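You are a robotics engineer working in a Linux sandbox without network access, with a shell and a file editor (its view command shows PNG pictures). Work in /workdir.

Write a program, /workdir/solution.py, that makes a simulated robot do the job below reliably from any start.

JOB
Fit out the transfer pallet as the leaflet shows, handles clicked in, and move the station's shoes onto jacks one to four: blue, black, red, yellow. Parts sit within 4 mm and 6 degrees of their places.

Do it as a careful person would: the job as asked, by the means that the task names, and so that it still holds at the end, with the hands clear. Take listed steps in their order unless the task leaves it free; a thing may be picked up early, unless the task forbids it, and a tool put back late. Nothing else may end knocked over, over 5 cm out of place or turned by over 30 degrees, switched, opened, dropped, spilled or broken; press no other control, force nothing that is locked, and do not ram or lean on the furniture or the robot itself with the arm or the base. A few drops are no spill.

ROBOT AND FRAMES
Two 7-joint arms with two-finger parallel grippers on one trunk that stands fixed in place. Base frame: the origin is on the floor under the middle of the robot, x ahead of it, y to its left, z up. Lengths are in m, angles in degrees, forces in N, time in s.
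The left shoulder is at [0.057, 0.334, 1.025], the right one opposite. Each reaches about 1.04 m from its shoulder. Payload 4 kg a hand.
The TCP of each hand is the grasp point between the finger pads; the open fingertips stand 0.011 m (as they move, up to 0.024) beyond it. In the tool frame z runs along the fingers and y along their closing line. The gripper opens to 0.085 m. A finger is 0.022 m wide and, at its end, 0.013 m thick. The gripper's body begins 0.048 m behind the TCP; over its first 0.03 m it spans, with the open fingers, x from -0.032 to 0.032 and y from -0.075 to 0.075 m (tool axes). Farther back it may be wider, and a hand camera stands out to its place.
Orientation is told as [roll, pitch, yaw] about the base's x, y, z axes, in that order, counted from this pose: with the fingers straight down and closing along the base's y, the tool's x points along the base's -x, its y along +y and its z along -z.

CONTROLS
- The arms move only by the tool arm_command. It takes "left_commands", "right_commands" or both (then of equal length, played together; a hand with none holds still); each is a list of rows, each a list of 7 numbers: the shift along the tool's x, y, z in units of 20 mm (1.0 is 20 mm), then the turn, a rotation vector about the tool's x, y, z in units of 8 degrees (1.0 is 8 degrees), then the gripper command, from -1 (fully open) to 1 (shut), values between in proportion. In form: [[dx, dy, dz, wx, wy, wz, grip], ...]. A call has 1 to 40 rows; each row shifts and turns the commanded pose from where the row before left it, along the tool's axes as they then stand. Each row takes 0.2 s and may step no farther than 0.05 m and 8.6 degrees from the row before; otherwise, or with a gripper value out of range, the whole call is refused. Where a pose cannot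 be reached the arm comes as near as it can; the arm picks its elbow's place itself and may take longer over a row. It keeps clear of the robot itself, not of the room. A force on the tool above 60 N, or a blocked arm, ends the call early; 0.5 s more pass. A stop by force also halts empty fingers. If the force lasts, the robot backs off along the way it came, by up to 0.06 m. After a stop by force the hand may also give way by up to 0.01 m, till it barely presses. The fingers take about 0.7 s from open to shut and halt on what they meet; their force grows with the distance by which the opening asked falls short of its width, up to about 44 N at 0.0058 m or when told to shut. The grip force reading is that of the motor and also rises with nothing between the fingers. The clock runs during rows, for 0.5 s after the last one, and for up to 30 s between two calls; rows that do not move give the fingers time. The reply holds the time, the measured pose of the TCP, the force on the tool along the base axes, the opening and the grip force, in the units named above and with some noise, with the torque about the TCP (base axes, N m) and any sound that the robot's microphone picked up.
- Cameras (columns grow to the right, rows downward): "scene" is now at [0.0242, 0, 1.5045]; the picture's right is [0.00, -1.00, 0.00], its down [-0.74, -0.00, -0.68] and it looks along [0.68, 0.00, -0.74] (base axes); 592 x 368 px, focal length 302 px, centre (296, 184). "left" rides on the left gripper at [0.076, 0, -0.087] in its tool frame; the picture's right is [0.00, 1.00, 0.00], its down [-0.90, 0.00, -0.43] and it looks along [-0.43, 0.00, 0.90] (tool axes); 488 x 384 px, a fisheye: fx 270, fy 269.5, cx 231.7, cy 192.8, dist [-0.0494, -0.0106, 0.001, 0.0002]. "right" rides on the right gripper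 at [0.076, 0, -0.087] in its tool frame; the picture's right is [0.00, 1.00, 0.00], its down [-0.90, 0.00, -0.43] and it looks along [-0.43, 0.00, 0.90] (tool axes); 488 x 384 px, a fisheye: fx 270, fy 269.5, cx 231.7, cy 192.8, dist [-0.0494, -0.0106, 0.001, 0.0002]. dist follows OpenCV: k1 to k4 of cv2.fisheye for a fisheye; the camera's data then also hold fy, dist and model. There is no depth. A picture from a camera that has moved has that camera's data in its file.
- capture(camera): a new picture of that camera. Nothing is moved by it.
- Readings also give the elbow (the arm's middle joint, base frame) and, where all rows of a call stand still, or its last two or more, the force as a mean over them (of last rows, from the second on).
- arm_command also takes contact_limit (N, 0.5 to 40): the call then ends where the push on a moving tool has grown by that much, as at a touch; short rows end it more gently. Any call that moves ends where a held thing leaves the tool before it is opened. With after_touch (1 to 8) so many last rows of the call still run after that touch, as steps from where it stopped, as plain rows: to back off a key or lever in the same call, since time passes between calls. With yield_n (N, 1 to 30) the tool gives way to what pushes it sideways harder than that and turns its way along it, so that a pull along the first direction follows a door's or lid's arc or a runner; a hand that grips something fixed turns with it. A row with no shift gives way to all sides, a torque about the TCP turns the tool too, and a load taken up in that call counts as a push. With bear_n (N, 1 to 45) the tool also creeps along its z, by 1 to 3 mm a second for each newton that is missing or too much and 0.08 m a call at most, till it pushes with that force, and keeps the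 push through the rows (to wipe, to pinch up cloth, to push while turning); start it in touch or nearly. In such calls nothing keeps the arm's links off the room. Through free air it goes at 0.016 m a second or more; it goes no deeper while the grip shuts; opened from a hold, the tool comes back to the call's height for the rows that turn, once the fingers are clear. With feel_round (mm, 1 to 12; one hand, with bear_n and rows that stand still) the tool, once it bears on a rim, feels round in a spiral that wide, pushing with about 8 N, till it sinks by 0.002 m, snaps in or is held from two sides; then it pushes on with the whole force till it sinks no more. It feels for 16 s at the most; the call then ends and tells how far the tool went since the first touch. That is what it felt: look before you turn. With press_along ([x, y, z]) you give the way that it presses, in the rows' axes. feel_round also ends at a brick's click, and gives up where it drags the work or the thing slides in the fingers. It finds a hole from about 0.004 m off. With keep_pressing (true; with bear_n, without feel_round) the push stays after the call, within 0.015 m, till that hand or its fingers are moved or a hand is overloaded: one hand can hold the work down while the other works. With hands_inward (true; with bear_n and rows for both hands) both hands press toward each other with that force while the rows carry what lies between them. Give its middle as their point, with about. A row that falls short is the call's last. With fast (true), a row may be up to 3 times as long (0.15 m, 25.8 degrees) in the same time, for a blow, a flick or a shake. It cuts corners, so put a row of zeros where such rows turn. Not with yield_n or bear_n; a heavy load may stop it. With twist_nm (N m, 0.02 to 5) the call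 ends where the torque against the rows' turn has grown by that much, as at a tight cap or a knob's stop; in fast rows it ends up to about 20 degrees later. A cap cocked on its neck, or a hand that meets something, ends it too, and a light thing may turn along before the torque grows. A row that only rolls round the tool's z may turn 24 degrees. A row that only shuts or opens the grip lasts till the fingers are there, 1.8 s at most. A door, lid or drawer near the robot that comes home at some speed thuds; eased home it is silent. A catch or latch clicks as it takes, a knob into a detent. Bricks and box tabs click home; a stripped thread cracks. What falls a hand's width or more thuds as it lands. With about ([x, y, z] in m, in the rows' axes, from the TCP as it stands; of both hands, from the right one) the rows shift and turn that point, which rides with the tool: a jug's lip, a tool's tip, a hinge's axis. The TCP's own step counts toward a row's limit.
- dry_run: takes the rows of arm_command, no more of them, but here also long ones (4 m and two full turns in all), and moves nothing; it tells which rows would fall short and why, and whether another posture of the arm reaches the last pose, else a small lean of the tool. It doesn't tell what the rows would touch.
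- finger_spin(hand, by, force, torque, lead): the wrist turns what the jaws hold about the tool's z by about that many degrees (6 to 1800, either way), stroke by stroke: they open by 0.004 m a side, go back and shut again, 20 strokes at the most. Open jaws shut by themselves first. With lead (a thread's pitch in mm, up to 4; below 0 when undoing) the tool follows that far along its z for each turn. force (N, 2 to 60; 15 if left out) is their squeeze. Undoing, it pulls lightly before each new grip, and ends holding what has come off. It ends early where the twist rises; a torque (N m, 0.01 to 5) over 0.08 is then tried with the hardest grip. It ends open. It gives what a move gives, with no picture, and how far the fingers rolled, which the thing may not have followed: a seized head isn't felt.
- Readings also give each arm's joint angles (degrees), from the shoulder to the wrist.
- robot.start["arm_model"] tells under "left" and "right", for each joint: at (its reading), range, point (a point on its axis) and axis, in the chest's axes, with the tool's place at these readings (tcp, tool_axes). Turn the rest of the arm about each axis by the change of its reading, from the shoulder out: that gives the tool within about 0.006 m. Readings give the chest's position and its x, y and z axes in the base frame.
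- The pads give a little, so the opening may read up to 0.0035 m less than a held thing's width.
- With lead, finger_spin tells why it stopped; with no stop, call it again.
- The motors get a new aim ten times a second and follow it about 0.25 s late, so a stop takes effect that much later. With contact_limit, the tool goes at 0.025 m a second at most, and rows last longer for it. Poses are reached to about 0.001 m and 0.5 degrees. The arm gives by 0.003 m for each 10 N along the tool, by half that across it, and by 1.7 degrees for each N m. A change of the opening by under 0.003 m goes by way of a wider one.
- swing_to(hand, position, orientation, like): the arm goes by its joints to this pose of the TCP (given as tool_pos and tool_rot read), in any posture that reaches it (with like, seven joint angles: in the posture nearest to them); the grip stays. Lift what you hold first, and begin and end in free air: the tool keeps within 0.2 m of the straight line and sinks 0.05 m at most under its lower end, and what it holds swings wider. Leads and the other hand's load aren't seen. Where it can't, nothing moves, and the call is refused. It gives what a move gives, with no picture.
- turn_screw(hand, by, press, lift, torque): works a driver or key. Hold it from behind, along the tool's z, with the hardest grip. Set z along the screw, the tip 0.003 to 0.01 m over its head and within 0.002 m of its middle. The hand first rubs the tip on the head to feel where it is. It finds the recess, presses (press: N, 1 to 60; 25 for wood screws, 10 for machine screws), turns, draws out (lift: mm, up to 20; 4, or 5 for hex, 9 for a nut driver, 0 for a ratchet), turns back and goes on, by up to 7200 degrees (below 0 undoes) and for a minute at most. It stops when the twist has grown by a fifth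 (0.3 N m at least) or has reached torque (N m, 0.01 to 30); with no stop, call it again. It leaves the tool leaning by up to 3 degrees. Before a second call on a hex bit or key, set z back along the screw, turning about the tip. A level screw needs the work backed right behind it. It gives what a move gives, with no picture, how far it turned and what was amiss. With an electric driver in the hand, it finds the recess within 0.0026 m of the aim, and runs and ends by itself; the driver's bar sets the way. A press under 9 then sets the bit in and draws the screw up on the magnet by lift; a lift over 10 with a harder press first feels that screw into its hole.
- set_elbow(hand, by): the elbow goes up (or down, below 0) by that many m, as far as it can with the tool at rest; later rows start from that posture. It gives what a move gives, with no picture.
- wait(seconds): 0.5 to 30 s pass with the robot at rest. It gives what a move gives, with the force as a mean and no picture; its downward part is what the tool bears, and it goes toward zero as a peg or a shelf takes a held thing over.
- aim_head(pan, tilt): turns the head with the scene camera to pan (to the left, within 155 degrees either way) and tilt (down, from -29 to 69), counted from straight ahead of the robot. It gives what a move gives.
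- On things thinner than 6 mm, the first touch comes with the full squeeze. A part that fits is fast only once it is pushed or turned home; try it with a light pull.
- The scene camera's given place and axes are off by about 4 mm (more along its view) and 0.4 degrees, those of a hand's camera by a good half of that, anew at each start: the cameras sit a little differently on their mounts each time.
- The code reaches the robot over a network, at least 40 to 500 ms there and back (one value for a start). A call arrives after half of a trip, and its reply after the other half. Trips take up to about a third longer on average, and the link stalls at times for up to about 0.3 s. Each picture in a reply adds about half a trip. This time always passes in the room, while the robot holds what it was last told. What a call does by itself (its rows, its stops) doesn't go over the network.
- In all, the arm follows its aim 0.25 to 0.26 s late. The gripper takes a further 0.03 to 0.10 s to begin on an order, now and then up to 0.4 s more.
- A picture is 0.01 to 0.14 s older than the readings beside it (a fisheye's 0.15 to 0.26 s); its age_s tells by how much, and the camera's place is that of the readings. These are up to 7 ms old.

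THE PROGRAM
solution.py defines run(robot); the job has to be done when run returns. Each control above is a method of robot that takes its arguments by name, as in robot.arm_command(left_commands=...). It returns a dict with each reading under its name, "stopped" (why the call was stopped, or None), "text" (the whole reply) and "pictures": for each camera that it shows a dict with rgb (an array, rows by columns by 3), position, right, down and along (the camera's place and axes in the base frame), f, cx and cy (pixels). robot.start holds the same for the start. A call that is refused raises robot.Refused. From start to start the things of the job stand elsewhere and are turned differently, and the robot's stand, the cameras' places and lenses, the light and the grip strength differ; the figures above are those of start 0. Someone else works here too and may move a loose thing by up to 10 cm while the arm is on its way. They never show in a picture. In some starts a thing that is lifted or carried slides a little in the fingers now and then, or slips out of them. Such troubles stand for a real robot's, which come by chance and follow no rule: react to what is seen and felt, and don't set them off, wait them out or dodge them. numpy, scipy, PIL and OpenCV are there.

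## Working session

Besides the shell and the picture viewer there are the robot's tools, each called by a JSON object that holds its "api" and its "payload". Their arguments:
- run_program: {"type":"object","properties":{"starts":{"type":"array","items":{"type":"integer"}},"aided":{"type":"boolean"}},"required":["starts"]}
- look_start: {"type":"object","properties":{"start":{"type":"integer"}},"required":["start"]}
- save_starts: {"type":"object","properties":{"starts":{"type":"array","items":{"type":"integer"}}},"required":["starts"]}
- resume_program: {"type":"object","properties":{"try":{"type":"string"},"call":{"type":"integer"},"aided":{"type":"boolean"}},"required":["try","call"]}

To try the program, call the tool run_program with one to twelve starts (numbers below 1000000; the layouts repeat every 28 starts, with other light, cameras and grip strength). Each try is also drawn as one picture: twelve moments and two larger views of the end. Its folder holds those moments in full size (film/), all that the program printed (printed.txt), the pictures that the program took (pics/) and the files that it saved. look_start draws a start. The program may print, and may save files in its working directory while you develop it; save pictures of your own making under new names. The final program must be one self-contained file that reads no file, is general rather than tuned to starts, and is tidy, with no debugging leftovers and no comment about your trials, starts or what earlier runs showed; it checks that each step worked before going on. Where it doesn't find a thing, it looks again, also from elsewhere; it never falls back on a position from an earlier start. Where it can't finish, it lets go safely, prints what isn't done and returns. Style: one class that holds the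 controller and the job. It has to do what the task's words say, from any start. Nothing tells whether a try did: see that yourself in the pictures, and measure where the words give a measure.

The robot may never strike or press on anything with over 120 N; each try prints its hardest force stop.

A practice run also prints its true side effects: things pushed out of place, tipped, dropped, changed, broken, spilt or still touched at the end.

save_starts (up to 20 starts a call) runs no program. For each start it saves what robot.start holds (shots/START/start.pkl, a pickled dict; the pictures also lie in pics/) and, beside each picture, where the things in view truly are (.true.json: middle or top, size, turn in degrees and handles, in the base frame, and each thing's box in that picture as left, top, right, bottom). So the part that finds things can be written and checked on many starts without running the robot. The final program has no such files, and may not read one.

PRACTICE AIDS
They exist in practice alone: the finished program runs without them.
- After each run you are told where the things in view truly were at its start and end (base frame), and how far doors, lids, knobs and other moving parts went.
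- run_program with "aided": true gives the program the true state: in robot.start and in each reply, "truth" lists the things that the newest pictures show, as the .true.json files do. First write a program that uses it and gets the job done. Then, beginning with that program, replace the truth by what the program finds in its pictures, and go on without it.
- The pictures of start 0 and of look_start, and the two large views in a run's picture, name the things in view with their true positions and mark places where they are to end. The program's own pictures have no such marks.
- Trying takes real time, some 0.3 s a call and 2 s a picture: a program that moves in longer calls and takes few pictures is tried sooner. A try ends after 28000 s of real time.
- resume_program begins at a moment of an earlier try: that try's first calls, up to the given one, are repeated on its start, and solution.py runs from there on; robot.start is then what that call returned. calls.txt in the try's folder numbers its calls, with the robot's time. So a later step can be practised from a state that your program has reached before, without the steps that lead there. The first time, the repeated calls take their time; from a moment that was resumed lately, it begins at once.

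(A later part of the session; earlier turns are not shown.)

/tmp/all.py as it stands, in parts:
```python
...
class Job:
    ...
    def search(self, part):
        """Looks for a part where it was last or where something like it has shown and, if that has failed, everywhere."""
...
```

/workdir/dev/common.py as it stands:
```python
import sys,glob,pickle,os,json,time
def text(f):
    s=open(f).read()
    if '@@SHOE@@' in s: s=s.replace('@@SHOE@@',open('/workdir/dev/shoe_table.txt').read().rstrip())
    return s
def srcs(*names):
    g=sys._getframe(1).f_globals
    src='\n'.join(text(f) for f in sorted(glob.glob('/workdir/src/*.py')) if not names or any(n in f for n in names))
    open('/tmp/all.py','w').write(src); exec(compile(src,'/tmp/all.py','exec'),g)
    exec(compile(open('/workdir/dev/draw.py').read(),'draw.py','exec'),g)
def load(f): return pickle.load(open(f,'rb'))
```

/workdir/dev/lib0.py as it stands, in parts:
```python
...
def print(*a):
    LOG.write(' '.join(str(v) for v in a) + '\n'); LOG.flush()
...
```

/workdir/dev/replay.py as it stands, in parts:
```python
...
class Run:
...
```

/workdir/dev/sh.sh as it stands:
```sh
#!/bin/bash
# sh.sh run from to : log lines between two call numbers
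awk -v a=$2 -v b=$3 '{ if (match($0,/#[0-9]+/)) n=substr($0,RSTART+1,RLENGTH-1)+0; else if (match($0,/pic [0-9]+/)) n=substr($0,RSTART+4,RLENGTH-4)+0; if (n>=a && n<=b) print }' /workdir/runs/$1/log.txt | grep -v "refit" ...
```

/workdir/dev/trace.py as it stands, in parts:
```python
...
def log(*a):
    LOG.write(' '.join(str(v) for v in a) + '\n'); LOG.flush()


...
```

```bash
cd /workdir; for s in 112 117 118 123 125 128 133 134; do echo "=== $s"; grep -E "fetch|SETBACK|hand_over|set_down|abandon|thud|left the" runs/018_start$s/log.txt | grep -vE "handle|post |rest " | grep -E -A3 "fetch (blue|black|red|yellow)" | grep -v '^--' | sed 's/^ *//' | cut -c1-170 | head -22; done
```

```text
=== 112
#329 t610 fetch blue [818 279 785][0 0 0] cost 1.5 left at [-14 -1 56] z [0.5 0 -0.9] y [0 -1 0] w 43 o 68 tilt 30 az 0 str 0.1
#345 t635 set_down cost 1.0 pallet [817 -63 800][0 0 0] tilt 30 az 0 str 0.9
#356 t654 fetch black [818 103 785][0 0 0] cost 2.7 right at [-14 0 56] z [0.5 0.1 -0.9] y [0.1 -1 -0.1] w 43 o 68 tilt 31 az 16 str 0.7
#372 t683 set_down cost 0.1 pallet [817 -152 800][0 0 0] tilt 31 az 17 str 0.0
#383 t702 fetch red [880 458 752][43 4 -78] cost 10.4 left at [-95 5 66] z [0.3 1 -0.1] y [0 -0.1 -1] w 39 o 64 tilt 11 az 62 str 0.2
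#399 t731 hand_over cost 5.9 at [-3 -1 56] z [0.3 0 -1] y [0 -1 0] w 44 o 70
#427 t788 set_down cost 0.3 pallet [817 -240 800][0 0 0] tilt 14 az 0 str 0.4
#441 t815 fetch yellow [818 191 785][0 0 0] cost 6.0 left at [-14 -1 56] z [0.5 0 -0.9] y [0 -1 0] w 43 o 68 tilt 30 az 0 str 0.0
#457 t843 set_down cost 5.8 station [816 103 786][0 0 0] tilt 30 az 0 str 0.0
#469 t864 fetch yellow [818 103 786][0 0 0] cost 2.7 right at [-14 0 56] z [0.5 0.1 -0.9] y [0.1 -1 -0.1] w 43 o 68 tilt 31 az 16 str 0.7
#485 t891 set_down cost 0.1 pallet [816 -328 799][0 0 0] tilt 32 az 16 str 0.0
=== 117
=== 118
#366 t710 fetch blue [817 229 784][0 0 0] cost 3.1 left at [-14 -2 57] z [0.5 -0.1 -0.9] y [-0.1 -1 0.1] w 46 o 72 tilt 31 az -16 str 0.2
#382 t738 set_down cost 1.1 pallet [817 -112 800][0 0 0] tilt 31 az -14 str 1.0
SETBACK the blue has slid in the fingers
#398 t768 set_down cost 6.1 station [816 317 785][0 0 0] tilt 15 az 10 str 0.0
#417 t807 fetch blue [816 316 784][0 0 0] cost 3.0 left at [-14 -2 57] z [0.5 -0.1 -0.9] y [-0.1 -1 0.1] w 46 o 72 tilt 31 az -16 str 0.1
#431 t827 set_down cost 1.1 pallet [817 -112 800][0 0 0] tilt 31 az -14 str 1.0
SETBACK the blue has slid in the fingers
#446 t854 set_down cost 6.7 station [816 228 784][0 0 0] tilt 14 az 11 str 0.2
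#458 t881 fetch blue [817 229 786][0 0 0] cost 4.3 left at [-10 -3 50] z [0.5 -0.1 -0.9] y [-0.1 -1 0.1] w 48 o 72 tilt 31 az -16 str 0.2
#484 t929 set_down cost 7.2 station [817 317 786][0 0 0] tilt 19 az 5 str 0.0
#503 t967 fetch blue [816 317 785][0 0 0] cost 3.9 left at [-14 -2 57] z [0.5 -0.1 -0.9] y [-0.1 -1 0.1] w 46 o 72 tilt 31 az -16 str 0.1
#529 t1011 set_down cost 7.6 station [817 229 785][0 0 0] tilt 18 az 3 str 0.0
#542 t1056 fetch blue [817 230 786][0 0 0] cost 5.0 left at [-10 -3 50] z [0.5 -0.1 -0.9] y [-0.1 -1 0.1] w 48 o 72 tilt 31 az -16 str 0.2
#556 t1078 set_down cost 7.2 station [817 230 786][0 0 0] tilt 30 az -9 str 0.1
#567 t1098 fetch blue [818 230 786][0 0 0] cost 4.5 left at [-14 -2 57] z [0.5 -0.1 -0.9] y [-0.1 -1 0.1] w 46 o 72 tilt 31 az -16 str 0.2
#581 t1118 set_down cost 1.5 pallet [817 -112 800][0 0 0] tilt 29 az -13 str inf
SETBACK the blue has slid in the fingers
#596 t1145 set_down cost 7.3 station [818 318 786][0 0 0] tilt 10 az 31 str 0.7
#611 t1193 fetch blue [817 316 785][0 0 0] cost 6.0 left at [-14 -2 57] z [0.5 -0.1 -0.9] y [-0.1 -1 0.1] w 46 o 72 tilt 31 az -16 str 0.1
#637 t1240 set_down cost 7.2 station [817 316 785][0 0 0] tilt 17 az 6 str 0.0
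#651 t1271 fetch blue [817 317 785][0 0 0] cost 4.2 left at [-14 -2 57] z [0.5 -0.1 -0.9] y [-0.1 -1 0.1] w 46 o 72 tilt 31 az -16 str 0.1
#665 t1292 set_down cost 2.9 pallet [817 -112 800][0 0 0] tilt 31 az -15 str 1.0
=== 123
#434 t826 fetch blue [817 229 784][0 0 0] cost 4.4 left at [-18 -2 63] z [0.5 -0.1 -0.9] y [-0.1 -1 0.1] w 45 o 72 tilt 31 az -16 str 0.2
#450 t856 set_down cost 1.0 pallet [819 -113 799][0 0 0] tilt 31 az -13 str 1.0
#461 t875 fetch black [818 53 784][0 0 0] cost 1.4 right at [-14 -1 56] z [0.5 0 -0.9] y [0 -1 0] w 43 o 68 tilt 30 az -0 str 0.6
#477 t905 set_down cost 0.2 pallet [818 -201 799][0 0 0] tilt 30 az 1 str 0.0
#478 arm_command ! stopped in row 11 (right hand): the held thing left the tool; the commanded pose is now the measured one
SETBACK the black has left the right hand
#493 t929 fetch yellow [818 141 784][0 0 0] cost 3.7 left at [-14 -1 56] z [0.5 0 -0.9] y [0 -1 0] w 43 o 68 tilt 30 az -0 str 0.0
#509 t981 set_down cost 3.2 station [816 141 784][0 0 0] tilt 30 az 0 str 0.0
#521 t1004 fetch yellow [817 141 785][0 0 0] cost 3.7 left at [-14 -1 56] z [0.5 0 -0.9] y [0 -1 0] w 43 o 68 tilt 30 az 0 str 0.0
#535 t1032 set_down cost 3.2 station [817 141 785][0 0 0] tilt 30 az 1 str 0.0
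#546 t1050 fetch yellow [817 141 785][0 0 0] cost 3.6 left at [-14 -1 56] z [0.5 0 -0.9] y [0 -1 0] w 43 o 68 tilt 30 az 0 str 0.0
#560 t1085 set_down cost 3.2 station [817 141 785][0 0 0] tilt 30 az 0 str 0.0
#574 t1122 fetch yellow [817 140 785][0 0 0] cost 3.6 left at [-14 -1 56] z [0.5 0 -0.9] y [0 -1 0] w 43 o 68 tilt 30 az 0 str 0.0
#588 t1152 set_down cost 3.2 station [817 140 785][0 0 0] tilt 30 az 2 str 0.0
#603 t1174 fetch yellow [817 141 786][0 0 0] cost 3.6 left at [-14 -1 56] z [0.5 0 -0.9] y [0 -1 0] w 43 o 68 tilt 30 az 0 str 0.0
#617 t1208 set_down cost 3.2 station [817 141 786][0 0 0] tilt 30 az 1 str 0.0
#629 t1229 fetch yellow [818 140 785][0 0 0] cost 3.6 left at [-14 -1 56] z [0.5 0 -0.9] y [0 -1 0] w 43 o 68 tilt 30 az 0 str 0.0
#644 t1260 set_down cost 3.2 station [818 140 785][0 0 0] tilt 30 az 0 str 0.0
#654 t1276 fetch yellow [817 141 785][0 0 0] cost 3.6 left at [-14 -1 56] z [0.5 0 -0.9] y [0 -1 0] w 43 o 68 tilt 30 az 0 str 0.0
#668 t1306 set_down cost 3.2 station [817 141 785][0 0 0] tilt 30 az 1 str 0.0
#681 t1327 fetch yellow [817 141 785][0 0 0] cost 3.6 left at [-14 -1 56] z [0.5 0 -0.9] y [0 -1 0] w 43 o 68 tilt 30 az 0 str 0.0
#695 t1360 set_down cost 3.2 station [817 141 785][0 0 0] tilt 30 az 2 str 0.0
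=== 125
#414 t945 fetch blue [819 229 784][0 0 0] cost 3.1 left at [-14 -2 57] z [0.5 -0.1 -0.9] y [-0.1 -1 0.1] w 46 o 72 tilt 31 az -16 str 0.2
#443 t1001 set_down cost 6.1 station [817 317 784][0 0 0] tilt 20 az -0 str 0.0
#456 t1037 fetch blue [817 316 784][0 0 0] cost 3.0 left at [-14 -2 57] z [0.5 -0.1 -0.9] y [-0.1 -1 0.1] w 46 o 72 tilt 31 az -16 str 0.1
#470 t1059 set_down cost 1.1 pallet [818 -112 799][0 0 0] tilt 31 az -13 str 1.1
SETBACK the blue has slid in the fingers
#493 t1118 set_down cost 6.1 station [817 316 784][0 0 0] tilt 20 az 3 str 0.0
#507 t1150 fetch blue [816 316 784][0 0 0] cost 3.1 left at [-14 -2 57] z [0.5 -0.1 -0.9] y [-0.1 -1 0.1] w 46 o 72 tilt 31 az -16 str 0.1
#533 t1197 set_down cost 6.1 station [816 316 784][0 0 0] tilt 18 az 1 str 0.0
#545 t1228 fetch blue [817 315 784][0 0 0] cost 3.1 left at [-14 -2 57] z [0.5 -0.1 -0.9] y [-0.1 -1 0.1] w 46 o 72 tilt 31 az -16 str 0.1
#571 t1275 set_down cost 6.1 station [817 315 784][0 0 0] tilt 17 az 4 str 0.0
#584 t1308 fetch blue [816 316 784][0 0 0] cost 3.1 left at [-14 -2 57] z [0.5 -0.1 -0.9] y [-0.1 -1 0.1] w 46 o 72 tilt 31 az -16 str 0.1
#598 t1330 set_down cost 6.1 station [816 316 784][0 0 0] tilt 25 az -9 str 0.0
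#629 t1390 fetch blue [818 300 795][3 -1 -22] cost 3.0 left at [-83 2 57] z [0.5 0 -0.9] y [0 -1 0] w 66 o 85 tilt 37 az -29 str 0.3
#655 t1456 set_down cost 0.3 pallet [817 -113 799][0 0 0] tilt 38 az -1 str 0.1
#667 t1481 fetch black [818 53 784][0 0 0] cost 1.3 right at [-14 -1 56] z [0.5 0 -0.9] y [0 -1 0] w 43 o 68 tilt 30 az 0 str 0.6
#683 t1513 set_down cost 0.2 pallet [818 -202 799][0 0 0] tilt 30 az 1 str 0.0
#694 t1535 fetch red [750 440 755][116 11 -79] cost 83.7 left at [-1 -8 63] z [0.2 0.8 -0.5] y [0 0.5 0.9] w 42 o 68 tilt 19 az 31 str 0.1
SETBACK the left hand did not shut on the red
#722 t1597 fetch red [787 428 756][100 11 -80] cost 83.7 left at [-5 -8 63] z [-0.2 0.8 -0.5] y [0 -0.5 -0.9] w 44 o 68 tilt 31 az -39 str 0.1
SETBACK the left hand did not shut on the red
#749 t1649 fetch red [814 418 754][94 12 -81] cost 84.1 left at [-46 -17 70] z [-0.2 0.8 -0.5] y [0 -0.5 -0.9] w 26 o 52 tilt 31 az -44 str 0.1
SETBACK the left hand did not shut on the red
=== 128
#326 t714 fetch blue [818 228 784][0 0 0] cost 3.1 left at [-14 -2 57] z [0.5 -0.1 -0.9] y [-0.1 -1 0.1] w 46 o 72 tilt 31 az -16 str 0.2
#355 t776 set_down cost 6.1 station [818 317 785][0 0 0] tilt 19 az 1 str 0.0
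#368 t810 fetch blue [818 317 785][0 0 0] cost 3.1 left at [-14 -2 57] z [0.5 -0.1 -0.9] y [-0.1 -1 0.1] w 46 o 72 tilt 31 az -16 str 0.1
#382 t832 set_down cost 6.1 station [818 317 785][0 0 0] tilt 24 az -12 str 0.0
#418 t896 fetch blue [819 301 794][3 -1 -21] cost 3.1 left at [-83 2 57] z [0.5 0 -0.9] y [0 -1 0] w 66 o 85 tilt 37 az -28 str 0.4
#432 t930 set_down cost 0.5 pallet [818 -113 799][0 0 0] tilt 33 az 2 str 0.2
#443 t952 fetch black [818 53 784][0 0 0] cost 1.3 right at [-14 -1 56] z [0.5 0 -0.9] y [0 -1 0] w 43 o 68 tilt 30 az -0 str 0.6
#459 t986 set_down cost 0.2 pallet [818 -201 799][0 0 0] tilt 30 az 1 str 0.0
#470 t1008 fetch red [779 466 751][118 5 79] cost 10.9 left at [-101 -15 70] z [-0.3 -1 0.1] y [0 0.1 1] w 41 o 68 tilt 27 az -17 str 0.8
#486 t1040 hand_over cost 6.3 at [-3 -1 56] z [0.3 0 -1] y [0 -1 0] w 44 o 70
#514 t1101 set_down cost 0.9 pallet [817 -289 799][0 0 0] tilt 10 az 7 str 0.9
SETBACK the red has slid in the fingers
#898 t1963 fetch blue [816 -116 800][4 -1 9] cost 4.6 right at [-16 -1 55] z [0.3 0 -1] y [0 -1 0] w 43 o 60 tilt 18 az 32 str 0.2
#925 t2020 hand_over cost 19.2 at [-94 2 75] z [0.7 -0.1 -0.7] y [0.1 1 -0.1] w 64 o 85
#935 t2048 hand_over cost 14.9 at [-94 3 76] z [0.5 0 -0.9] y [0 -1 0] w 64 o 85
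#945 t2074 hand_over cost 11.2 at [-90 2 70] z [0.5 0 -0.9] y [0 -1 0] w 66 o 85
#1109 t2426 fetch red [658 -129 759][-90 3 72] cost 6.7 left at [-91 -7 67] z [0.5 -0.9 0] y [0 0 1] w 39 o 64 tilt 32 az -120 str 0.2
#1125 t2463 hand_over cost 4.1 at [-18 -1 62] z [0.3 0 -1] y [0 -1 0] w 43 o 69
#1153 t2525 set_down cost 0.9 pallet [817 -291 799][0 0 0] tilt 8 az 23 str 0.9
#1165 t2550 fetch yellow [818 141 784][0 0 0] cost 4.4 right at [-28 -1 61] z [0.5 0.1 -0.9] y [0.1 -1 -0.1] w 44 o 68 tilt 31 az 16 str 1.0
#1180 t2580 set_down cost 0.2 pallet [817 -377 798][0 0 0] tilt 31 az 15 str 0.0
=== 133
#334 t688 fetch blue [818 229 784][0 0 0] cost 3.1 left at [-14 -2 57] z [0.5 -0.1 -0.9] y [-0.1 -1 0.1] w 46 o 72 tilt 31 az -16 str 0.2
#350 t717 set_down cost 1.1 pallet [818 -113 799][0 0 0] tilt 31 az -13 str inf
SETBACK the blue does not go into its place
#393 t812 set_down cost 6.2 station [816 317 785][0 0 0] tilt 23 az 40 str 0.0
#805 t1765 fetch blue [818 230 786][0 0 0] cost 11.0 left at [-1 -1 49] z [0.3 0 -1] y [0 -1 0] w 44 o 68 tilt 15 az -0 str 0.3
#834 t1826 hand_over cost 10.7 at [-85 2 66] z [0.7 0 -0.7] y [0 1 0] w 66 o 85
#861 t1891 set_down cost 4.5 pallet [818 -112 799][0 0 0] tilt 45 az 1 str 1.3
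SETBACK the blue has slid in the fingers
#949 t2087 fetch black [818 53 784][0 0 0] cost 1.4 right at [-17 -1 62] z [0.5 0 -0.9] y [0 -1 0] w 43 o 68 tilt 30 az -0 str 0.6
#965 t2122 set_down cost 0.1 pallet [816 -201 800][0 0 0] tilt 30 az 1 str 0.0
SETBACK the black has slid in the fingers
#992 t2184 set_down cost 0.4 pallet [816 -201 800][0 0 0] tilt 13 az 17 str 0.3
#1528 t3751 fetch blue [814 -108 799][-3 -3 -9] cost 6.0 left at [-17 -1 62] z [0.5 0 -0.9] y [0 -1 0] w 43 o 68 tilt 35 az -17 str 0.2
#1544 t3810 set_down cost 4.2 station [817 54 786][0 0 0] tilt 27 az 4 str 0.1
#1545 arm_command ! stopped in row 7 (left hand): the held thing left the tool; the commanded pose is now the measured one
SETBACK the blue has left the left hand
=== 134
#396 t774 fetch blue [818 129 784][0 0 0] cost 4.1 right at [-20 -1 67] z [0.5 0.1 -0.9] y [0.1 -1 -0.1] w 41 o 68 tilt 31 az 16 str 1.0
#411 t800 set_down cost 0.2 pallet [817 -213 798][0 0 0] tilt 31 az 15 str 0.1
#422 t819 fetch black [818 -47 784][0 0 0] cost 0.8 right at [-14 -1 56] z [0.5 0 -0.9] y [0 -1 0] w 43 o 68 tilt 30 az 0 str 0.1
#437 t840 set_down cost 0.3 pallet [819 -302 798][0 0 0] tilt 30 az 2 str 0.1
#448 t859 fetch red [802 300 751][-168 5 78] cost 20.4 left at [-98 -1 65] z [-0.5 -0.9 0] y [0 0 -1] w 42 o 68 tilt 37 az 29 str 0.1
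#464 t888 set_down cost 19.3 None [588 367 750][101 7 78] tilt 36 az -59 str 0.7
#465 arm_command ! stopped in row 12 (left hand): the held thing left the tool; the commanded pose is now the measured one
SETBACK the red has left the left hand
#480 t917 fetch red [660 331 751][144 5 78] cost 8.2 left at [-96 -16 66] z [0 -1 0] y [0 0 -1] w 39 o 64 tilt 13 az 33 str 0.0
#495 t947 hand_over cost 6.0 at [-7 -1 69] z [0.3 0 -1] y [0 -1 0] w 43 o 69
#523 t1003 hand_over cost 16.1 at [-90 2 70] z [0.5 0 -0.9] y [0 1 0] w 66 o 85
SETBACK the left hand did not get where it was sent
#606 t1164 fetch yellow [817 41 784][0 0 0] cost 1.0 right at [-14 -1 56] z [0.5 0 -0.9] y [0 -1 0] w 43 o 68 tilt 30 az 0 str 0.5
#633 t1207 set_down cost 0.1 pallet [818 -478 798][0 0 0] tilt 19 az 6 str 0.1
```

```bash
cd /workdir; dev/sh.sh 018_start118 366 440 190; echo; dev/sh.sh 018_start123 434 461 190
```

```text
#366 t710 fetch blue [817 229 784][0 0 0] cost 3.1 left at [-14 -2 57] z [0.5 -0.1 -0.9] y [-0.1 -1 0.1] w 46 o 72 tilt 31 az -16 str 0.2
track blue pic 371 m0.72 l0.88 c0.8 base [0.3 0.5 0][0 0 -0.1] T[0.1 0.5 -0.6] y180 t0
follow blue pic 375 m0.53 l0.56 c0.5 base [1.1 -0.8 0][0 0 0.6] T[1.2 -0.3 -0.6] y180 t0
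follow blue pic 379 m0.47 l0.52 c0.5 base [-0.2 1.6 0][0 0 -1.8] T[1 -0.7 -0.6] y178 t0
#379 attach -> grip force 21.3 width 46.1 bar 0.43 
follow blue pic 382 m0.53 l0.49 c0.5 pads [1.3 -0.1 2.3][-1.1 2.6 0.7] 
#382 sight_load -> [-0.6 -2 1.2][-0.6 0 1.7] T[-6 3.2 9.9] y177 t18 
#382 t738 deliver blue
#382 t738 set_down cost 1.1 pallet [817 -112 800][0 0 0] tilt 31 az -14 str 1.0
follow blue pic 385 m0.47 l0.47 c0.5 pads [6.3 -1.4 10][-3.8 13.2 3.1] 
#385 sight_load -> [-0.1 -3.4 13.1][-5.3 13.3 2.6] T[-1.8 2.6 1.7] y178 t19 UNSURE 
SETBACK the blue has slid in the fingers
#385 t744 deliver blue
#385 t744 inspect blue
track blue pic 390+393+396+398 m0.69 l0.81 c2.6 pads [0.5 3.4 -0.4][-4.7 1.5 2.9] 
track blue pic 390+393+396+398 m0.69 l0.81 c2.6 pads [0.5 3.4 -0.4][-4.7 1.5 2.9] 
#398 measure_load -> True [0.5 0 13][-10.7 14.9 1.7] T[0.4 -0.2 1.2] y124 t27 bar 0.47 (31s)
#398 t768 set_down cost 6.1 station [816 317 785][0 0 0] tilt 15 az 10 str 0.0
follow blue pic 402 m0.50 l0.45 c0.5 pads [0.4 -0.3 0.2][0.4 0.6 0] 
#402 sight_load -> [0.5 0 13][-10.7 14.9 1.7] T[-0.6 -0.1 2] y179 t2 
#404 left n22 STOP [794.6 314.3 867.1] F[0.2 -0.2 -2.1] w44.1 3
#408 left n10 STOP [795.5 314.8 862.1] F[3.7 1.3 -1.8] w44.1 6
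#413 insert -> True [3.4 0.6 -0.2][0.3 0.2 0] (14s)
#417 t807 fetch blue [816 316 784][0 0 0] cost 3.0 left at [-14 -2 57] z [0.5 -0.1 -0.9] y [-0.1 -1 0.1] w 46 o 72 tilt 31 az -16 str 0.1
track blue pic 420 m0.71 l0.88 c0.8 base [3.1 1.4 0][0 0 -0.6] T[1.5 0.4 -0.6] y179 t0
follow blue pic 424 m0.52 l0.55 c0.5 base [-0.1 -0.9 0][0 0 0.9] T[1.5 -0.5 -0.6] y179 t0
follow blue pic 428 m0.48 l0.50 c0.4 base [-0.4 1.3 0][0 0 -1.4] T[1.1 -1.2 -0.6] y178 t0
#428 attach -> grip force 23.0 width 46.2 bar 0.41 
follow blue pic 431 m0.51 l0.45 c0.5 pads [0.8 -0.8 1.2][-0.5 1 1.4] 
#431 sight_load -> [-0.3 -1.4 -0.6][-0.6 -0.3 1.2] T[0.4 -1 1.6] y176 t1 
#431 t827 deliver blue
#431 t827 set_down cost 1.1 pallet [817 -112 800][0 0 0] tilt 31 az -14 str 1.0
follow blue pic 434 m0.46 l0.48 c0.5 pads [5.9 -2.7 9.9][-2.3 13.1 3.5] 
#434 sight_load -> [-0.2 -4.1 10.9][-4.3 12.9 3.1] T[-1.9 4.3 2] y177 t19 UNSURE 
SETBACK the blue has slid in the fingers
#434 t834 deliver blue
#434 t834 inspect blue
track blue pic 438+441+444+446 m0.70 l0.78 c2.1 pads [2 3.4 0.6][-5.5 2.9 3.9] 
track blue pic 438+441+444+446 m0.70 l0.78 c2.1 pads [2 3.5 0.6][-5.5 2.9 3.9] 

#434 t826 fetch blue [817 229 784][0 0 0] cost 4.4 left at [-18 -2 63] z [0.5 -0.1 -0.9] y [-0.1 -1 0.1] w 45 o 72 tilt 31 az -16 str 0.2
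track blue pic 439 m0.70 l0.87 c0.8 base [0.1 -0.6 0][0 0 -0.2] T[-0.1 -0.4 -1.1] y180 t0
follow blue pic 443 m0.61 l0.69 c0.5 base [0.7 -0.7 0][0 0 1.2] T[0.6 -1.1 -1.1] y180 t0
follow blue pic 447 m0.57 l0.62 c0.5 base [0.9 1.4 0][0 0 -2.3] T[1.5 -1.7 -1.1] y178 t0
#447 attach -> grip force 39.0 width 45.7 bar 0.51 
follow blue pic 450 m0.66 l0.62 c0.5 pads [0.1 -0.6 -0.1][0.8 -0.2 0.2] 
#450 sight_load -> [0.3 -0.5 0.1][-1.3 -0.5 1.7] T[1.2 -1.3 0.2] y178 t0 
#450 t856 deliver blue
#450 t856 set_down cost 1.0 pallet [819 -113 799][0 0 0] tilt 31 az -13 str 1.0
follow blue pic 453 m0.63 l0.60 c0.5 pads [0.3 -0.1 0.8][-0.1 0.4 0.2] 
#453 sight_load -> [0.3 -0.5 0.1][-1.3 -0.5 1.7] T[1.9 -0.8 -0.9] y179 t0 
#455 left n23 STOP [787.8 -110.1 880.1] F[2.7 -0.6 -2] w45.7 3
#457 insert -> True [-0.9 0.8 -0.5][-0.4 0 0] (8s)
#461 t875 fetch black [818 53 784][0 0 0] cost 1.4 right at [-14 -1 56] z [0.5 0 -0.9] y [0 -1 0] w 43 o 68 tilt 30 az -0 str 0.6
```

```bash
cd /workdir; ls runs/018_start118 | head; ls runs/018_start118/pics | head -3; cat dev/replay.py; cat dev/t28.py; cat dev/build.py; ls dev
```

```text
calls.txt
film
film.png
log.txt
looks.pkl
pics
printed.txt
solution.py
state0056.z
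state0072.z
000_left.json
000_left.png
000_right.json
import sys; sys.path.insert(0,'/workdir/dev')
from common import *
srcs()
from PIL import Image
def loadall(f):
    out=[]
    with open(f,'rb') as h:
        while True:
            try: out.append(pickle.load(h))
            except EOFError: return out
def ypr(f): return Rotation.from_matrix(f[:3,:3]).as_euler('ZYX',degrees=True)
def delta(a,b,axes=None):
    R=np.eye(3) if axes is None else axes[:3,:3]
    return np.r_[(b-a)[:3,3]@R*1000,np.degrees(spin_of(b[:3,:3]@a[:3,:3].T))@R]
class Run:
    def __init__(s,d):
        s.d=d if os.path.exists(d) else sorted(glob.glob('/workdir/runs/%s*'%d))[0]; L=loadall(s.d+'/looks.pkl'); s.looks={l[0]:l for l in L}
        pics=sorted([f for f in glob.glob(s.d+'/pics/*.png') if not os.path.basename(f).startswith('000_')],key=lambda f:int(os.path.basename(f).split('_')[0]))[-len(L):]
        s.pics=dict(zip(s.looks,pics)); s.tracks={t[0]:t for t in loadall(s.d+'/tracks.pkl')}
    def view(s,n,things=None):
        _,p,cam,frame,gain,aim,width,elbows,T,truth,bench=s.looks[n]
        v=develop(dict(p,rgb=np.array(Image.open(s.pics[n]).convert('RGB'))),gain); v.camera,v.frame,v.hands,v.number,v.truth,v.aim,v.width,v.picture=cam,frame,[],n,truth,aim,width,p
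        for h,tool in aim.items():
            e=np.array(elbows[h]); v.hands+=[(hand_shape(round(width[h]/MM)),tool),limb(shoulder(h),e),limb(e,backed(tool,WRIST)[:3,3])]
        v.things=[SimpleNamespace(name=a,shape=shape_of(a),frame=f) for a,f in (T if things is None else things)]; v.bench=bench
        return expect(v,v.things)
    def track(s,n):
        _,name,start,errors,axes,result,T=s.tracks[n]; return s.view(n,T),shape_of(name),start,errors,axes,result
    def state(s,n):
        import zlib; return pickle.loads(zlib.decompress(open(s.d+'/state%04d.z'%n,'rb').read()))
def hand_outline(v,im,k):
    h=v.camera
    for f,half in zip(*hand_blocks(round(v.width[h]/MM))):
        if f[2,3]<-0.06: continue
        P=project(v,carry(v.aim[h]@f,np.array(list(product((-1,1),repeat=3)))*half))
        for a in range(8):
            for b in (1,2,4):
                if a&b: cv2.line(im,tuple(((P[a]+.5)*k-.5).astype(int)),tuple(((P[a-b]+.5)*k-.5).astype(int)),(255,80,80),1)
if __name__=='__main__':
    r=Run(sys.argv[1]); ims=[]
    for n in sys.argv[2:]:
        n=int(n)
        if n in r.tracks:
            v,shape,start,errors,axes,result=r.track(n); im=draw(v,shape,result,k=1.36,full=True)
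        else:
            v=r.view(n); im=None
            for t in v.things: im=draw(v,t.shape,t.frame,k=1.36,full=True,im=im)
        cv2.putText(im,str(n),(10,25),0,0.8,(255,255,0),2); ims.append(im)
    save(sheet(ims))
import sys; sys.path.insert(0,'dev')
from replay import *
def job_at(r,n):
    class R: start={h+k:v for h in HANDS for k,v in (('_tool_pos',[0,0,1]),('_tool_rot',[0,0,0]))}
    j=Job(R); state=r.state(n)
    for p,q in zip(j.parts,state.pop('parts')): vars(p).update(q)
    j.fixtures={n:SimpleNamespace(shape=shape_of(n),**f) for n,f in state.pop('fixtures').items()}
    vars(j).update(state); j.inland=j.inland.astype(np.float32); return j
if __name__=='__main__':
    j=job_at(Run('013'),565)
    for p in j.parts: print(p.name,(p.frame[:3,3]*1000).round(),ypr(p.frame).round())
"""build.py            final file
build.py trace [resume=runs/X/stateNNNN.z] [stop=N]"""
import sys,glob,base64; sys.path.insert(0,'/workdir/dev')
from common import text
src='\n'.join(text(f) for f in sorted(glob.glob('/workdir/src/*.py')))
for a in sys.argv[1:]:
    if a.startswith('resume='): src=src.replace('RESUME = None','RESUME = %r'%base64.b64encode(open(a[7:],'rb').read()).decode())
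    elif a.startswith('states='):
        import cv2,os
        S=[(cv2.resize(cv2.imread(os.path.dirname(f)+'/pics/000_scene.png')[...,::-1],(12,8),interpolation=cv2.INTER_AREA).tolist(),int(os.path.dirname(f).split('start')[1]),base64.b64encode(open(f,'rb').read()).decode())
           for k in a[7:].split(',') for f in [sorted(glob.glob('/workdir/runs/%s/state*.z'%k))[0]]]
        src=src.replace('STATES = None','STATES = %r'%S)
    elif a.startswith('stop='): src=src.replace('STOP_AFTER = None','STOP_AFTER = '+a[5:])
    else: src+='\n'+text('/workdir/dev/%s.py'%a)
compile(src,'solution.py','exec')
open('/workdir/solution.py','w').write(src)
build.py
common.py
draw.py
e1.py
e2.py
e3.py
e4.py
ed.py
fitshoe.py
fitshoe2.py
fitshoe3.py
geo.py
hull.py
hullviews.pkl
lib0.py
mount0_left.pkl
mount0_right.pkl
regr.py
replay.py
s1.py
sh.sh
shoe0.py
shoe_table.txt
shoe_table0.txt
show.py
src_016
t1.py
t10.py
t11.py
t12.py
t13.py
t14.py
t15.py
t16.py
t17.py
t18.py
t19.py
t2.py
t20.py
t21.py
t22.py
t23.py
t24.py
t25.py
t26.py
t27.py
t28.py
t29.py
t3.py
t30.py
t31.py
t32.py
t33.py
t34.py
t35.py
t36.py
t37.py
t38.py
t4.py
t5.py
t6.py
t7.py
t8.py
t9.py
trace.py
world1.pkl
world11.pkl
world14.pkl
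world2.pkl
world3.pkl
world8.pkl
worlds.py
x1.py
x2.py
x3.py
```

```bash
cd /workdir; cat > dev/t39.py <<'E'
import re,glob,sys
for f in sorted(glob.glob('/workdir/runs/01[3-9]*/log.txt')+glob.glob('/workdir/runs/02*/log.txt')):
    L=open(f).read().split('\n'); out=None
    for l in L:
        m=re.search(r'fetch (\w+) (\[.*?\])(\[.*?\]) cost \S+ (\w+) at (\[.*?\]) z (\[.*?\]) y (\[.*?\]) w (\d+)',l)
        if m:
            if out: print(out)
            out=None
            if m[1] in('blue','black','red','yellow') and m[3]=='[0 0 0]': out='%s %s %s %s y%s w%s'%(f.split('/')[-2].replace('_start','/'),m[1][:3],m[4][0],m[5],m[7],m[8])
        if out:
            m=re.search(r'grip force (\S+) width (\S+)',l)
            if m: out+=' F%s/%s'%(m[1],m[2])
            m=re.search(r'sight_load.* y(-?\d+) t(\d+)',l)
            if m: out+=' t%s'%m[2]
            m=re.search(r'insert -> (\w)',l)
            if m: out+=' I'+m[1]
            if 'hand_over' in l and 'cost' in l: out+=' HO'
            if 'has left' in l: out+=' LEFT'; print(out); out=None
    if out: print(out)
E
python3 dev/t39.py | awk '{k=$4 $5 $6 $7 $8 $9; print}' | sort -k4,9 | cut -c1-130 | uniq | head -120
```

```text
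018/133 blu l [-1 -1 49] y[0 -1 0] w44 F22.1/44.3 t13 HO F21.3/63.7 t32 t71 HO F21.0/43.6 t77 t2 IT
018/123 red l [-1 -1 57] y[0 -1 0] w44 F38.0/45.1 t1 t1 IT
018/118 blu l [-10 -3 50] y[-0.1 -1 0.1] w48 F21.9/46.4 t15 t1 IT
018/118 blu l [-10 -3 50] y[-0.1 -1 0.1] w48 F21.9/46.8 t2 t1 IT
016/12 blu l [-10 0 69] y[-0.1 -1 0.2] w45 t2 t2 IT
017/2 blu l [-11 -1 48] y[0 -1 0] w44 F30.9/44.2 t1 t1 t1 t6 t7 t9 IF t8 t1 IT
017/9 blu l [-11 -1 48] y[0 -1 0] w44 F38.4/44.9 t2 t4 t3 t2 t3 IT
018/112 blu l [-14 -1 56] y[0 -1 0] w43 F34.2/44.7 t1 t1 IT
018/112 yel l [-14 -1 56] y[0 -1 0] w43 F35.1/44.9 t1 t1 IT
018/123 bla r [-14 -1 56] y[0 -1 0] w43 F37.9/44.4 t0 LEFT
018/123 red r [-14 -1 56] y[0 -1 0] w43 F37.6/44.6 t0 t1 IT
018/123 yel l [-14 -1 56] y[0 -1 0] w43 F37.2/44.8 t1 t1 IT
018/123 yel l [-14 -1 56] y[0 -1 0] w43 F37.3/44.7 LEFT
018/123 yel l [-14 -1 56] y[0 -1 0] w43 F37.4/44.4 t1 t1 IT
018/123 yel l [-14 -1 56] y[0 -1 0] w43 F37.5/44.3 t0 t0 IT
018/123 yel l [-14 -1 56] y[0 -1 0] w43 F37.6/44.7 t1 t1 IT
018/123 yel l [-14 -1 56] y[0 -1 0] w43 F37.7/44.4 t1 t1 IT
018/123 yel l [-14 -1 56] y[0 -1 0] w43 F37.8/44.8 t2 t2 IT
018/123 yel l [-14 -1 56] y[0 -1 0] w43 F37.8/45.2 t1 t1 IT
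018/123 yel l [-14 -1 56] y[0 -1 0] w43 F38.0/44.8 t1 t2 IT
018/125 bla r [-14 -1 56] y[0 -1 0] w43 F19.3/44.3 t1 t1 IT
018/125 bla r [-14 -1 56] y[0 -1 0] w43 F19.8/44.8 t2 t3 IT
018/128 bla r [-14 -1 56] y[0 -1 0] w43 F19.9/44.8 t1 t1 IT
018/134 bla r [-14 -1 56] y[0 -1 0] w43 F41.6/44.5 t0 t1 IT
018/134 yel r [-14 -1 56] y[0 -1 0] w43 F41.4/44.7 t11 t5 t2 IT
018/118 blu l [-14 -2 57] y[-0.1 -1 0.1] w46 F21.3/46.1 t18 t19 t2 IT
018/118 blu l [-14 -2 57] y[-0.1 -1 0.1] w46 F21.4/46.7 t16 t2 IT
018/118 blu l [-14 -2 57] y[-0.1 -1 0.1] w46 F21.9/46.3 t2 t3 IT
018/118 blu l [-14 -2 57] y[-0.1 -1 0.1] w46 F22.0/46.8 t15 t0 IT
018/118 blu l [-14 -2 57] y[-0.1 -1 0.1] w46 F22.5/46.7 t2 t22 t1 IT
018/118 blu l [-14 -2 57] y[-0.1 -1 0.1] w46 F23.0/46.2 t1 t19 t1 IT
018/125 blu l [-14 -2 57] y[-0.1 -1 0.1] w46 F19.1/45.9 t13 t1 IT
018/125 blu l [-14 -2 57] y[-0.1 -1 0.1] w46 F19.2/46.0 t8 t3 IT
018/125 blu l [-14 -2 57] y[-0.1 -1 0.1] w46 F19.5/46.1 t2 t3 t13 IF t13 t1 IT
018/125 blu l [-14 -2 57] y[-0.1 -1 0.1] w46 F19.6/45.9 t14 t1 IT
018/125 blu l [-14 -2 57] y[-0.1 -1 0.1] w46 F19.7/46.1 t15 t0 IT
018/128 blu l [-14 -2 57] y[-0.1 -1 0.1] w46 F18.4/46.2 t14 t1 IT
018/128 blu l [-14 -2 57] y[-0.1 -1 0.1] w46 F19.1/47.0 t15 t9 t5 t7 IT
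018/133 blu l [-14 -2 57] y[-0.1 -1 0.1] w46 F21.4/45.9 t1 t2 t12 IF t12 t10 t9 t19 IF t1 t2 t1 t9 t18 HO HO HO F21.7/63.7 t22 HO 
018/112 bla r [-14 0 56] y[0.1 -1 -0.1] w43 F34.1/43.8 t0 t0 IT
018/112 yel r [-14 0 56] y[0.1 -1 -0.1] w43 F34.8/44.2 t0 t0 IT
018/133 bla r [-17 -1 62] y[0 -1 0] w43 F21.6/43.9 t3 t5 t3 t11 IF t14 t4 t2 t52 IF t53 HO LEFT
018/123 blu l [-18 -2 63] y[-0.1 -1 0.1] w45 F39.0/45.7 t0 t0 IT
018/125 blu l [-18 -2 63] y[-0.1 -1 0.1] w45 F19.0/46.1 t1 t19 t3 t11 IF t18 HO
018/134 blu r [-20 -1 67] y[0.1 -1 -0.1] w41 F41.7/43.1 t0 t0 IT
017/2 blu l [-23 -3 48] y[0 -1 0] w45 F31.3/45.3 t3 t3 t3 t8 t1 t0 IT
017/9 blu l [-23 -3 48] y[0 -1 0] w45 F37.8/45.4 t3 t3 t0 t5 t0 t0 IT
017/9 blu l [-23 -6 49] y[-0.1 -1 0.2] w52 F34.1/52.2 t6 t6 t1 t10 t3 t4 t8 IT
018/128 yel r [-28 -1 61] y[0.1 -1 -0.1] w44 F20.1/42.9 t1 t1 IT
016/19 blu l [-28 -6 56] y[-0.1 -1 0.2] w49 t6 t1 IT
013/2 yel r [-3 -1 57] y[0 -1 0] w44
015/2 bla r [-3 -1 57] y[0 -1 0] w44 t10 t4 IT t2
016/12 bla r [-3 -1 57] y[0 -1 0] w44 t0 t0 IT
016/12 red l [-3 -1 57] y[0 -1 0] w44 t0 t1 IT
016/12 red r [-3 -1 57] y[0 -1 0] w44 t1 t2 IT
016/19 bla r [-3 -1 57] y[0 -1 0] w44 t9 t3 IT
016/2 bla r [-3 -1 57] y[0 -1 0] w44 t11 t1 IT
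016/2 yel r [-3 -1 57] y[0 -1 0] w44 t3 t3 IT
016/8 bla l [-3 -1 57] y[0 -1 0] w44 t1 t1 IT
016/8 bla l [-3 -1 57] y[0 -1 0] w44 t1 t7 t2 IT
016/8 bla r [-3 -1 57] y[0 -1 0] w44 t13 t5 t1 IT
017/2 blu l [-33 -2 48] y[0 -1 0] w51 F30.8/50.0 t6 t6 t2 t8 t2 IT
017/9 blu l [-33 -2 48] y[0 -1 0] w51 F36.9/49.8 t7 t7 t2 t10 t1 IT
016/19 blu l [-87 -1 64] y[-0.1 -1 0.2] w63 t0 t0 IT
015/2 blu r [-9 -1 68] y[0.1 -1 -0.2] w43 t0 t1 IT t1
016/2 blu r [-9 -1 68] y[0.1 -1 -0.2] w43 t1 t0 IT
018/125 yel r [-90 2 70] y[0 -1 0] w66 F19.8/64.0 t4 LEFT
017/2 blu l [1 -1 50] y[0 -1 0] w44 F30.9/44.4 t1 t2 t18 t4
017/9 blu l [1 -1 50] y[0 -1 0] w44 F38.4/44.8 t2 t6 t1 t0 t1 IT
016/9 blu l [1 -4 51] y[-0.1 -1 0.2] w48 t17 t3 t7 IT
016/19 yel r [1 2 50] y[0.1 -1 -0.2] w46 t1 t1 IT
```

```bash
cd /workdir; grep -nE "fetch|SETBACK|search ->|abandon|drag|lose |VERDICT|END" runs/018_start123/log.txt | sed 's/^[0-9]*: *//' | cut -c1-130 | awk 'NR<200' | grep -v "fetch yellow \[81" | tail -60
```

```text
#56 t112 fetch handle [593 -380 743][90 0 0] cost 0.5 right at [-5 0 36] z [-0.3 0 -1] y [0 1 0] w 14 o 40 tilt 15 az -90 str 0.4
#91 t203 fetch handle [619 -255 751][90 0 -30] cost 5.6 right at [15 0 46] z [-0.7 0 -0.7] y [0 -1 0] w 14 o 40 tilt 53 az -64 str
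#118 t247 fetch post [738 436 739][-46 0 0] cost 2.5 left at [-2 0 49] z [0.7 0 -0.7] y [0 1 0] w 35 o 60 tilt 45 az -46 str 0.2
#135 t280 lose post [757 401 868][-65 9 20]
SETBACK the post has left the left hand
#150 search -> | [742 442 747][-63 -1 -75] (27s)
#150 t300 fetch post [541 18 739][-72 0 0] cost 1.5 right at [5 0 38] z [0.5 0 -0.9] y [0 -1 0] w 35 o 60 tilt 30 az -72 str 0.7
#167 t338 lose post [649 -142 786][-43 5 -1]
SETBACK the post has left the right hand
#182 search -> | [589 -52 754][121 0 0] (26s)
#182 t361 fetch post [589 -52 754][121 0 0] cost 2.4 right at [-3 0 37] z [-0.3 0 -1] y [0 1 0] w 35 o 60 tilt 15 az -59 str 0.4
#207 t412 fetch post [571 415 739][33 0 0] cost 3.7 right at [7 0 40] z [0.7 0 -0.7] y [0 -1 0] w 35 o 60 tilt 45 az 33 str 0.7
#231 t461 fetch post [552 290 739][80 0 0] cost 5.6 left at [-7 0 40] z [-0.7 0 -0.7] y [0 -1 0] w 35 o 60 tilt 45 az -100 str 0.1
#256 t508 fetch post [640 -220 739][90 0 0] cost 0.7 right at [3 0 37] z [0.3 0 -1] y [0 -1 0] w 35 o 60 tilt 15 az 90 str 0.4
#282 t558 fetch post [742 442 747][-63 -1 -75] cost 8.4 left at [0 3 18] z [0 1 0] y [1 0 0] w 28 o 52 tilt 15 az 24 str 0.0
#336 t659 fetch rest [631 264 739][144 0 0] cost 1.7 left at [-2 0 89] z [-0.5 0 -0.9] y [0 1 0] w 30 o 56 tilt 30 az -36 str 0.6
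#361 t703 fetch rest [633 32 739][-147 0 0] cost 0.3 right at [-5 0 75] z [-0.3 0 -1] y [0 1 0] w 30 o 56 tilt 15 az 33 str 0.0
#386 t748 fetch rest [530 -272 739][-52 0 0] cost 0.3 right at [0 -5 67] z [0 -0.3 -1] y [1 0 0] w 12 o 40 tilt 15 az -142 str 0.0
#411 t790 fetch rest [629 -304 739][-74 0 0] cost 0.3 right at [0 -5 67] z [0 -0.3 -1] y [1 0 0] w 12 o 40 tilt 15 az -164 str 0.0
#434 t826 fetch blue [817 229 784][0 0 0] cost 4.4 left at [-18 -2 63] z [0.5 -0.1 -0.9] y [-0.1 -1 0.1] w 45 o 72 tilt 31 az -16 
#461 t875 fetch black [818 53 784][0 0 0] cost 1.4 right at [-14 -1 56] z [0.5 0 -0.9] y [0 -1 0] w 43 o 68 tilt 30 az -0 str 0.6
#478 t908 lose black [820 -74 908][-1 0 0]
SETBACK the black has left the right hand
#493 search -> | [835 -9 781][25 -23 -52] (21s)
#723 t1408 lose yellow [818 139 817][-1 0 0]
SETBACK the yellow has left the left hand
#741 search -> | [818 140 784][1 0 0] (20s)
#767 t1491 fetch black [835 -9 781][25 -23 -52] cost 15.9 left at [-29 -2 67] z [-0.3 0 -1] y [0 -1 0] w 42 o 60 tilt 50 az -66 st
SETBACK the black does not go into its place
#854 t1675 fetch red [817 317 784][0 0 0] cost 5.1 left at [-1 -1 57] z [0.5 0 -0.9] y [0 -1 0] w 44 o 68 tilt 30 az -0 str 0.1
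#881 t1728 fetch red [817 52 785][0 0 0] cost 1.2 right at [-14 -1 56] z [0.5 0 -0.9] y [0 -1 0] w 43 o 68 tilt 30 az 0 str 0.6
VERDICT han 1/0/0 han 1/0/0 pos 1/1/0 pos 87/1/0! pos 0/0/0 pos 0/0/0 res 0/1/0 res 0/0/0 res 2/0/2 res 1/0/0 blu 2/2/0 bla 1/0/0 
END calls 923 t 1798 real 2152 cpu 465
```

```bash
cd /workdir; grep -nE "fetch|SETBACK|search ->|abandon|drag|lose |VERDICT|END" runs/018_start117/log.txt | sed 's/^[0-9]*: *//' | cut -c1-170 | tail -42
```

```text
SETBACK the right hand did not shut on the rest
#407 search -> | [658 -188 747][40 -88 -126] (23s)
#407 t768 fetch rest [658 -188 747][40 -88 -126] cost inf 
#407 t768 drag rest
#414 t798 lose rest [658 -188 747][40 -88 -126]
SETBACK no grip gets the rest on its way
#429 search -> | [656 -160 750][141 -87 133] (28s)
#429 t822 fetch rest [656 -160 750][141 -87 133] cost 88.5 right at [1 4 72] z [-1 0.1 -0.2] y [0.2 0 -1] w 51 o 76 tilt 16 az -56 str 0.1
#440 t848 lose rest [654 -160 745][-122 -87 34]
SETBACK the right hand did not shut on the rest
#456 search -> | [656 -187 746][-164 -86 76] (26s)
#456 t869 fetch rest [656 -187 746][-164 -86 76] cost 89.4 left at [0 0 71] z [-1 0.1 -0.2] y [-0.2 0 1] w 53 o 80 tilt 15 az -47 str 0.8
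#468 t902 lose rest [657 -187 745][-152 -87 65]
SETBACK the left hand did not shut on the rest
#484 search -> | [659 -218 745][-160 -86 74] (29s)
#484 t932 fetch rest [659 -218 745][-160 -86 74] cost inf 
#484 t932 lose rest [659 -218 745][-160 -86 74]
SETBACK no grip gets the rest on its way
#498 search -> | [659 -218 746][-172 -83 86] (23s)
#498 t961 fetch rest [659 -218 746][-172 -83 86] cost inf 
#498 t961 drag rest
#504 t979 lose rest [659 -218 746][-172 -83 86]
SETBACK no grip gets the rest on its way
#519 search -> | [649 -236 744][-135 -87 48] (20s)
#519 t999 fetch rest [649 -236 744][-135 -87 48] cost 91.6 left at [0 0 71] z [-1 0.1 -0.2] y [0.2 0 -1] w 53 o 80 tilt 13 az -49 str 0.5
#530 t1027 lose rest [648 -236 745][-123 -87 35]
SETBACK the left hand did not shut on the rest
#546 search -> | [659 -298 745][-156 -85 69] (25s)
#546 t1056 fetch rest [659 -298 745][-156 -85 69] cost 95.8 right at [0 0 71] z [-1 0.1 -0.2] y [0.2 0 -1] w 53 o 80 tilt 15 az -40 str 0.0
#557 t1078 lose rest [658 -299 744][-137 -86 49]
SETBACK the right hand did not shut on the rest
#573 search -> | [660 -328 747][180 -81 94] (28s)
#573 t1101 fetch rest [660 -328 747][180 -81 94] cost 96.9 right at [1 4 72] z [-1 0.1 -0.2] y [-0.2 0 1] w 51 o 76 tilt 20 az -37 str 0.8
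#584 t1129 lose rest [661 -326 744][-146 -87 61]
SETBACK the right hand did not shut on the rest
#600 search -> | [659 -356 747][133 -89 142] (22s)
#600 t1152 fetch rest [659 -356 747][133 -89 142] cost inf 
#600 t1152 drag rest
#606 t1174 lose rest [659 -356 747][133 -89 142]
SETBACK no grip gets the rest on its way
VERDICT han 1/0/0 han 1/0/0 pos 0/0/0 pos 0/0/0 pos 0/0/0 pos 1/0/0 res 0/0/0 res 88/0/0! res 1/0/0 res 1/0/0 blu 167/0/0! bla 254/0/0! red 342/0/0! yel 430/0/0!
END calls 607 t 1174 real 1363 cpu 245
```

```bash
cd /workdir; grep -nE "fetch|SETBACK|search ->|abandon|drag|lose |VERDICT|END" runs/018_start117/log.txt | sed 's/^[0-9]*: *//' | cut -c1-170 | head -24 | tail -14; grep -E "pic (43[0-9]|44[0-9])" runs/018_start117/log.txt; cd dev; python3 replay.py 018_start117 419 425 433 437
```

```text
#297 t581 lose rest [701 -250 782][-180 0 0]
SETBACK the rest has left the right hand
#312 search -> | [657 -173 746][172 -86 100] (25s)
#312 t602 fetch rest [524 -317 739][4 0 0] cost 0.2 right at [0 0 74] z [0 0 -1] y [0 -1 0] w 30 o 56 tilt 0 az 177 str 0.0
#336 t645 fetch rest [554 -491 739][117 0 0] cost 0.3 right at [0 0 74] z [0 0 -1] y [0 1 0] w 30 o 56 tilt 0 az -8 str 0.1
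#359 t681 fetch rest [657 -173 746][172 -86 100] cost inf 
#359 t681 drag rest
#365 t698 lose rest [657 -173 746][172 -86 100]
SETBACK no grip gets the rest on its way
#380 search -> | [643 -147 745][-70 -89 -18] (20s)
#380 t719 fetch rest [643 -147 745][-70 -89 -18] cost 87.3 right at [1 4 72] z [-1 0.1 -0.2] y [-0.2 0 1] w 51 o 76 tilt 13 az -61 str 0.8
#391 t746 lose rest [645 -146 744][-119 -87 33]
SETBACK the right hand did not shut on the rest
#407 search -> | [658 -188 747][40 -88 -126] (23s)
    track rest pic 433 m0.88 l0.94 c1.3 base [-1 0.3 -2][4.6 1.1 -1.3] T[-1.1 -0.2 -0.2] y-177 t90
    follow rest pic 437 m0.85 l0.91 c0.9 base [0.3 -0.4 0.6][-0.3 0.1 -0.3] T[-0.8 -0.6 0.4] y-177 t90Traceback (most recent call last):
  File "/workdir/dev/replay.py", line 46, in <module>
    v=r.view(n); im=None
  File "/workdir/dev/replay.py", line 21, in view
    _,p,cam,frame,gain,aim,width,elbows,T,truth,bench=s.looks[n]
                                                      ~~~~~~~^^^
KeyError: 419
```

```bash
cd /workdir/dev; python3 -c "
from replay import *
r=Run('018_start117'); print([n for n in r.looks if 290<n<445])"; python3 replay.py 018_start117 383 387 433 437
```

```text
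[293, 296, 301, 304, 307, 310, 312, 316, 320, 324, 327, 330, 336, 339, 343, 347, 350, 353, 359, 369, 372, 375, 378, 380, 384, 388, 396, 399, 402, 405, 407, 418, 421, 424, 427, 429, 433, 437]Traceback (most recent call last):
  File "/workdir/dev/replay.py", line 46, in <module>
    v=r.view(n); im=None
  File "/workdir/dev/replay.py", line 21, in view
    _,p,cam,frame,gain,aim,width,elbows,T,truth,bench=s.looks[n]
                                                      ~~~~~~~^^^
KeyError: 383
```

```bash
cd /workdir/dev; python3 replay.py 018_start117 384 388 433 437
```

```text
(no output)
```

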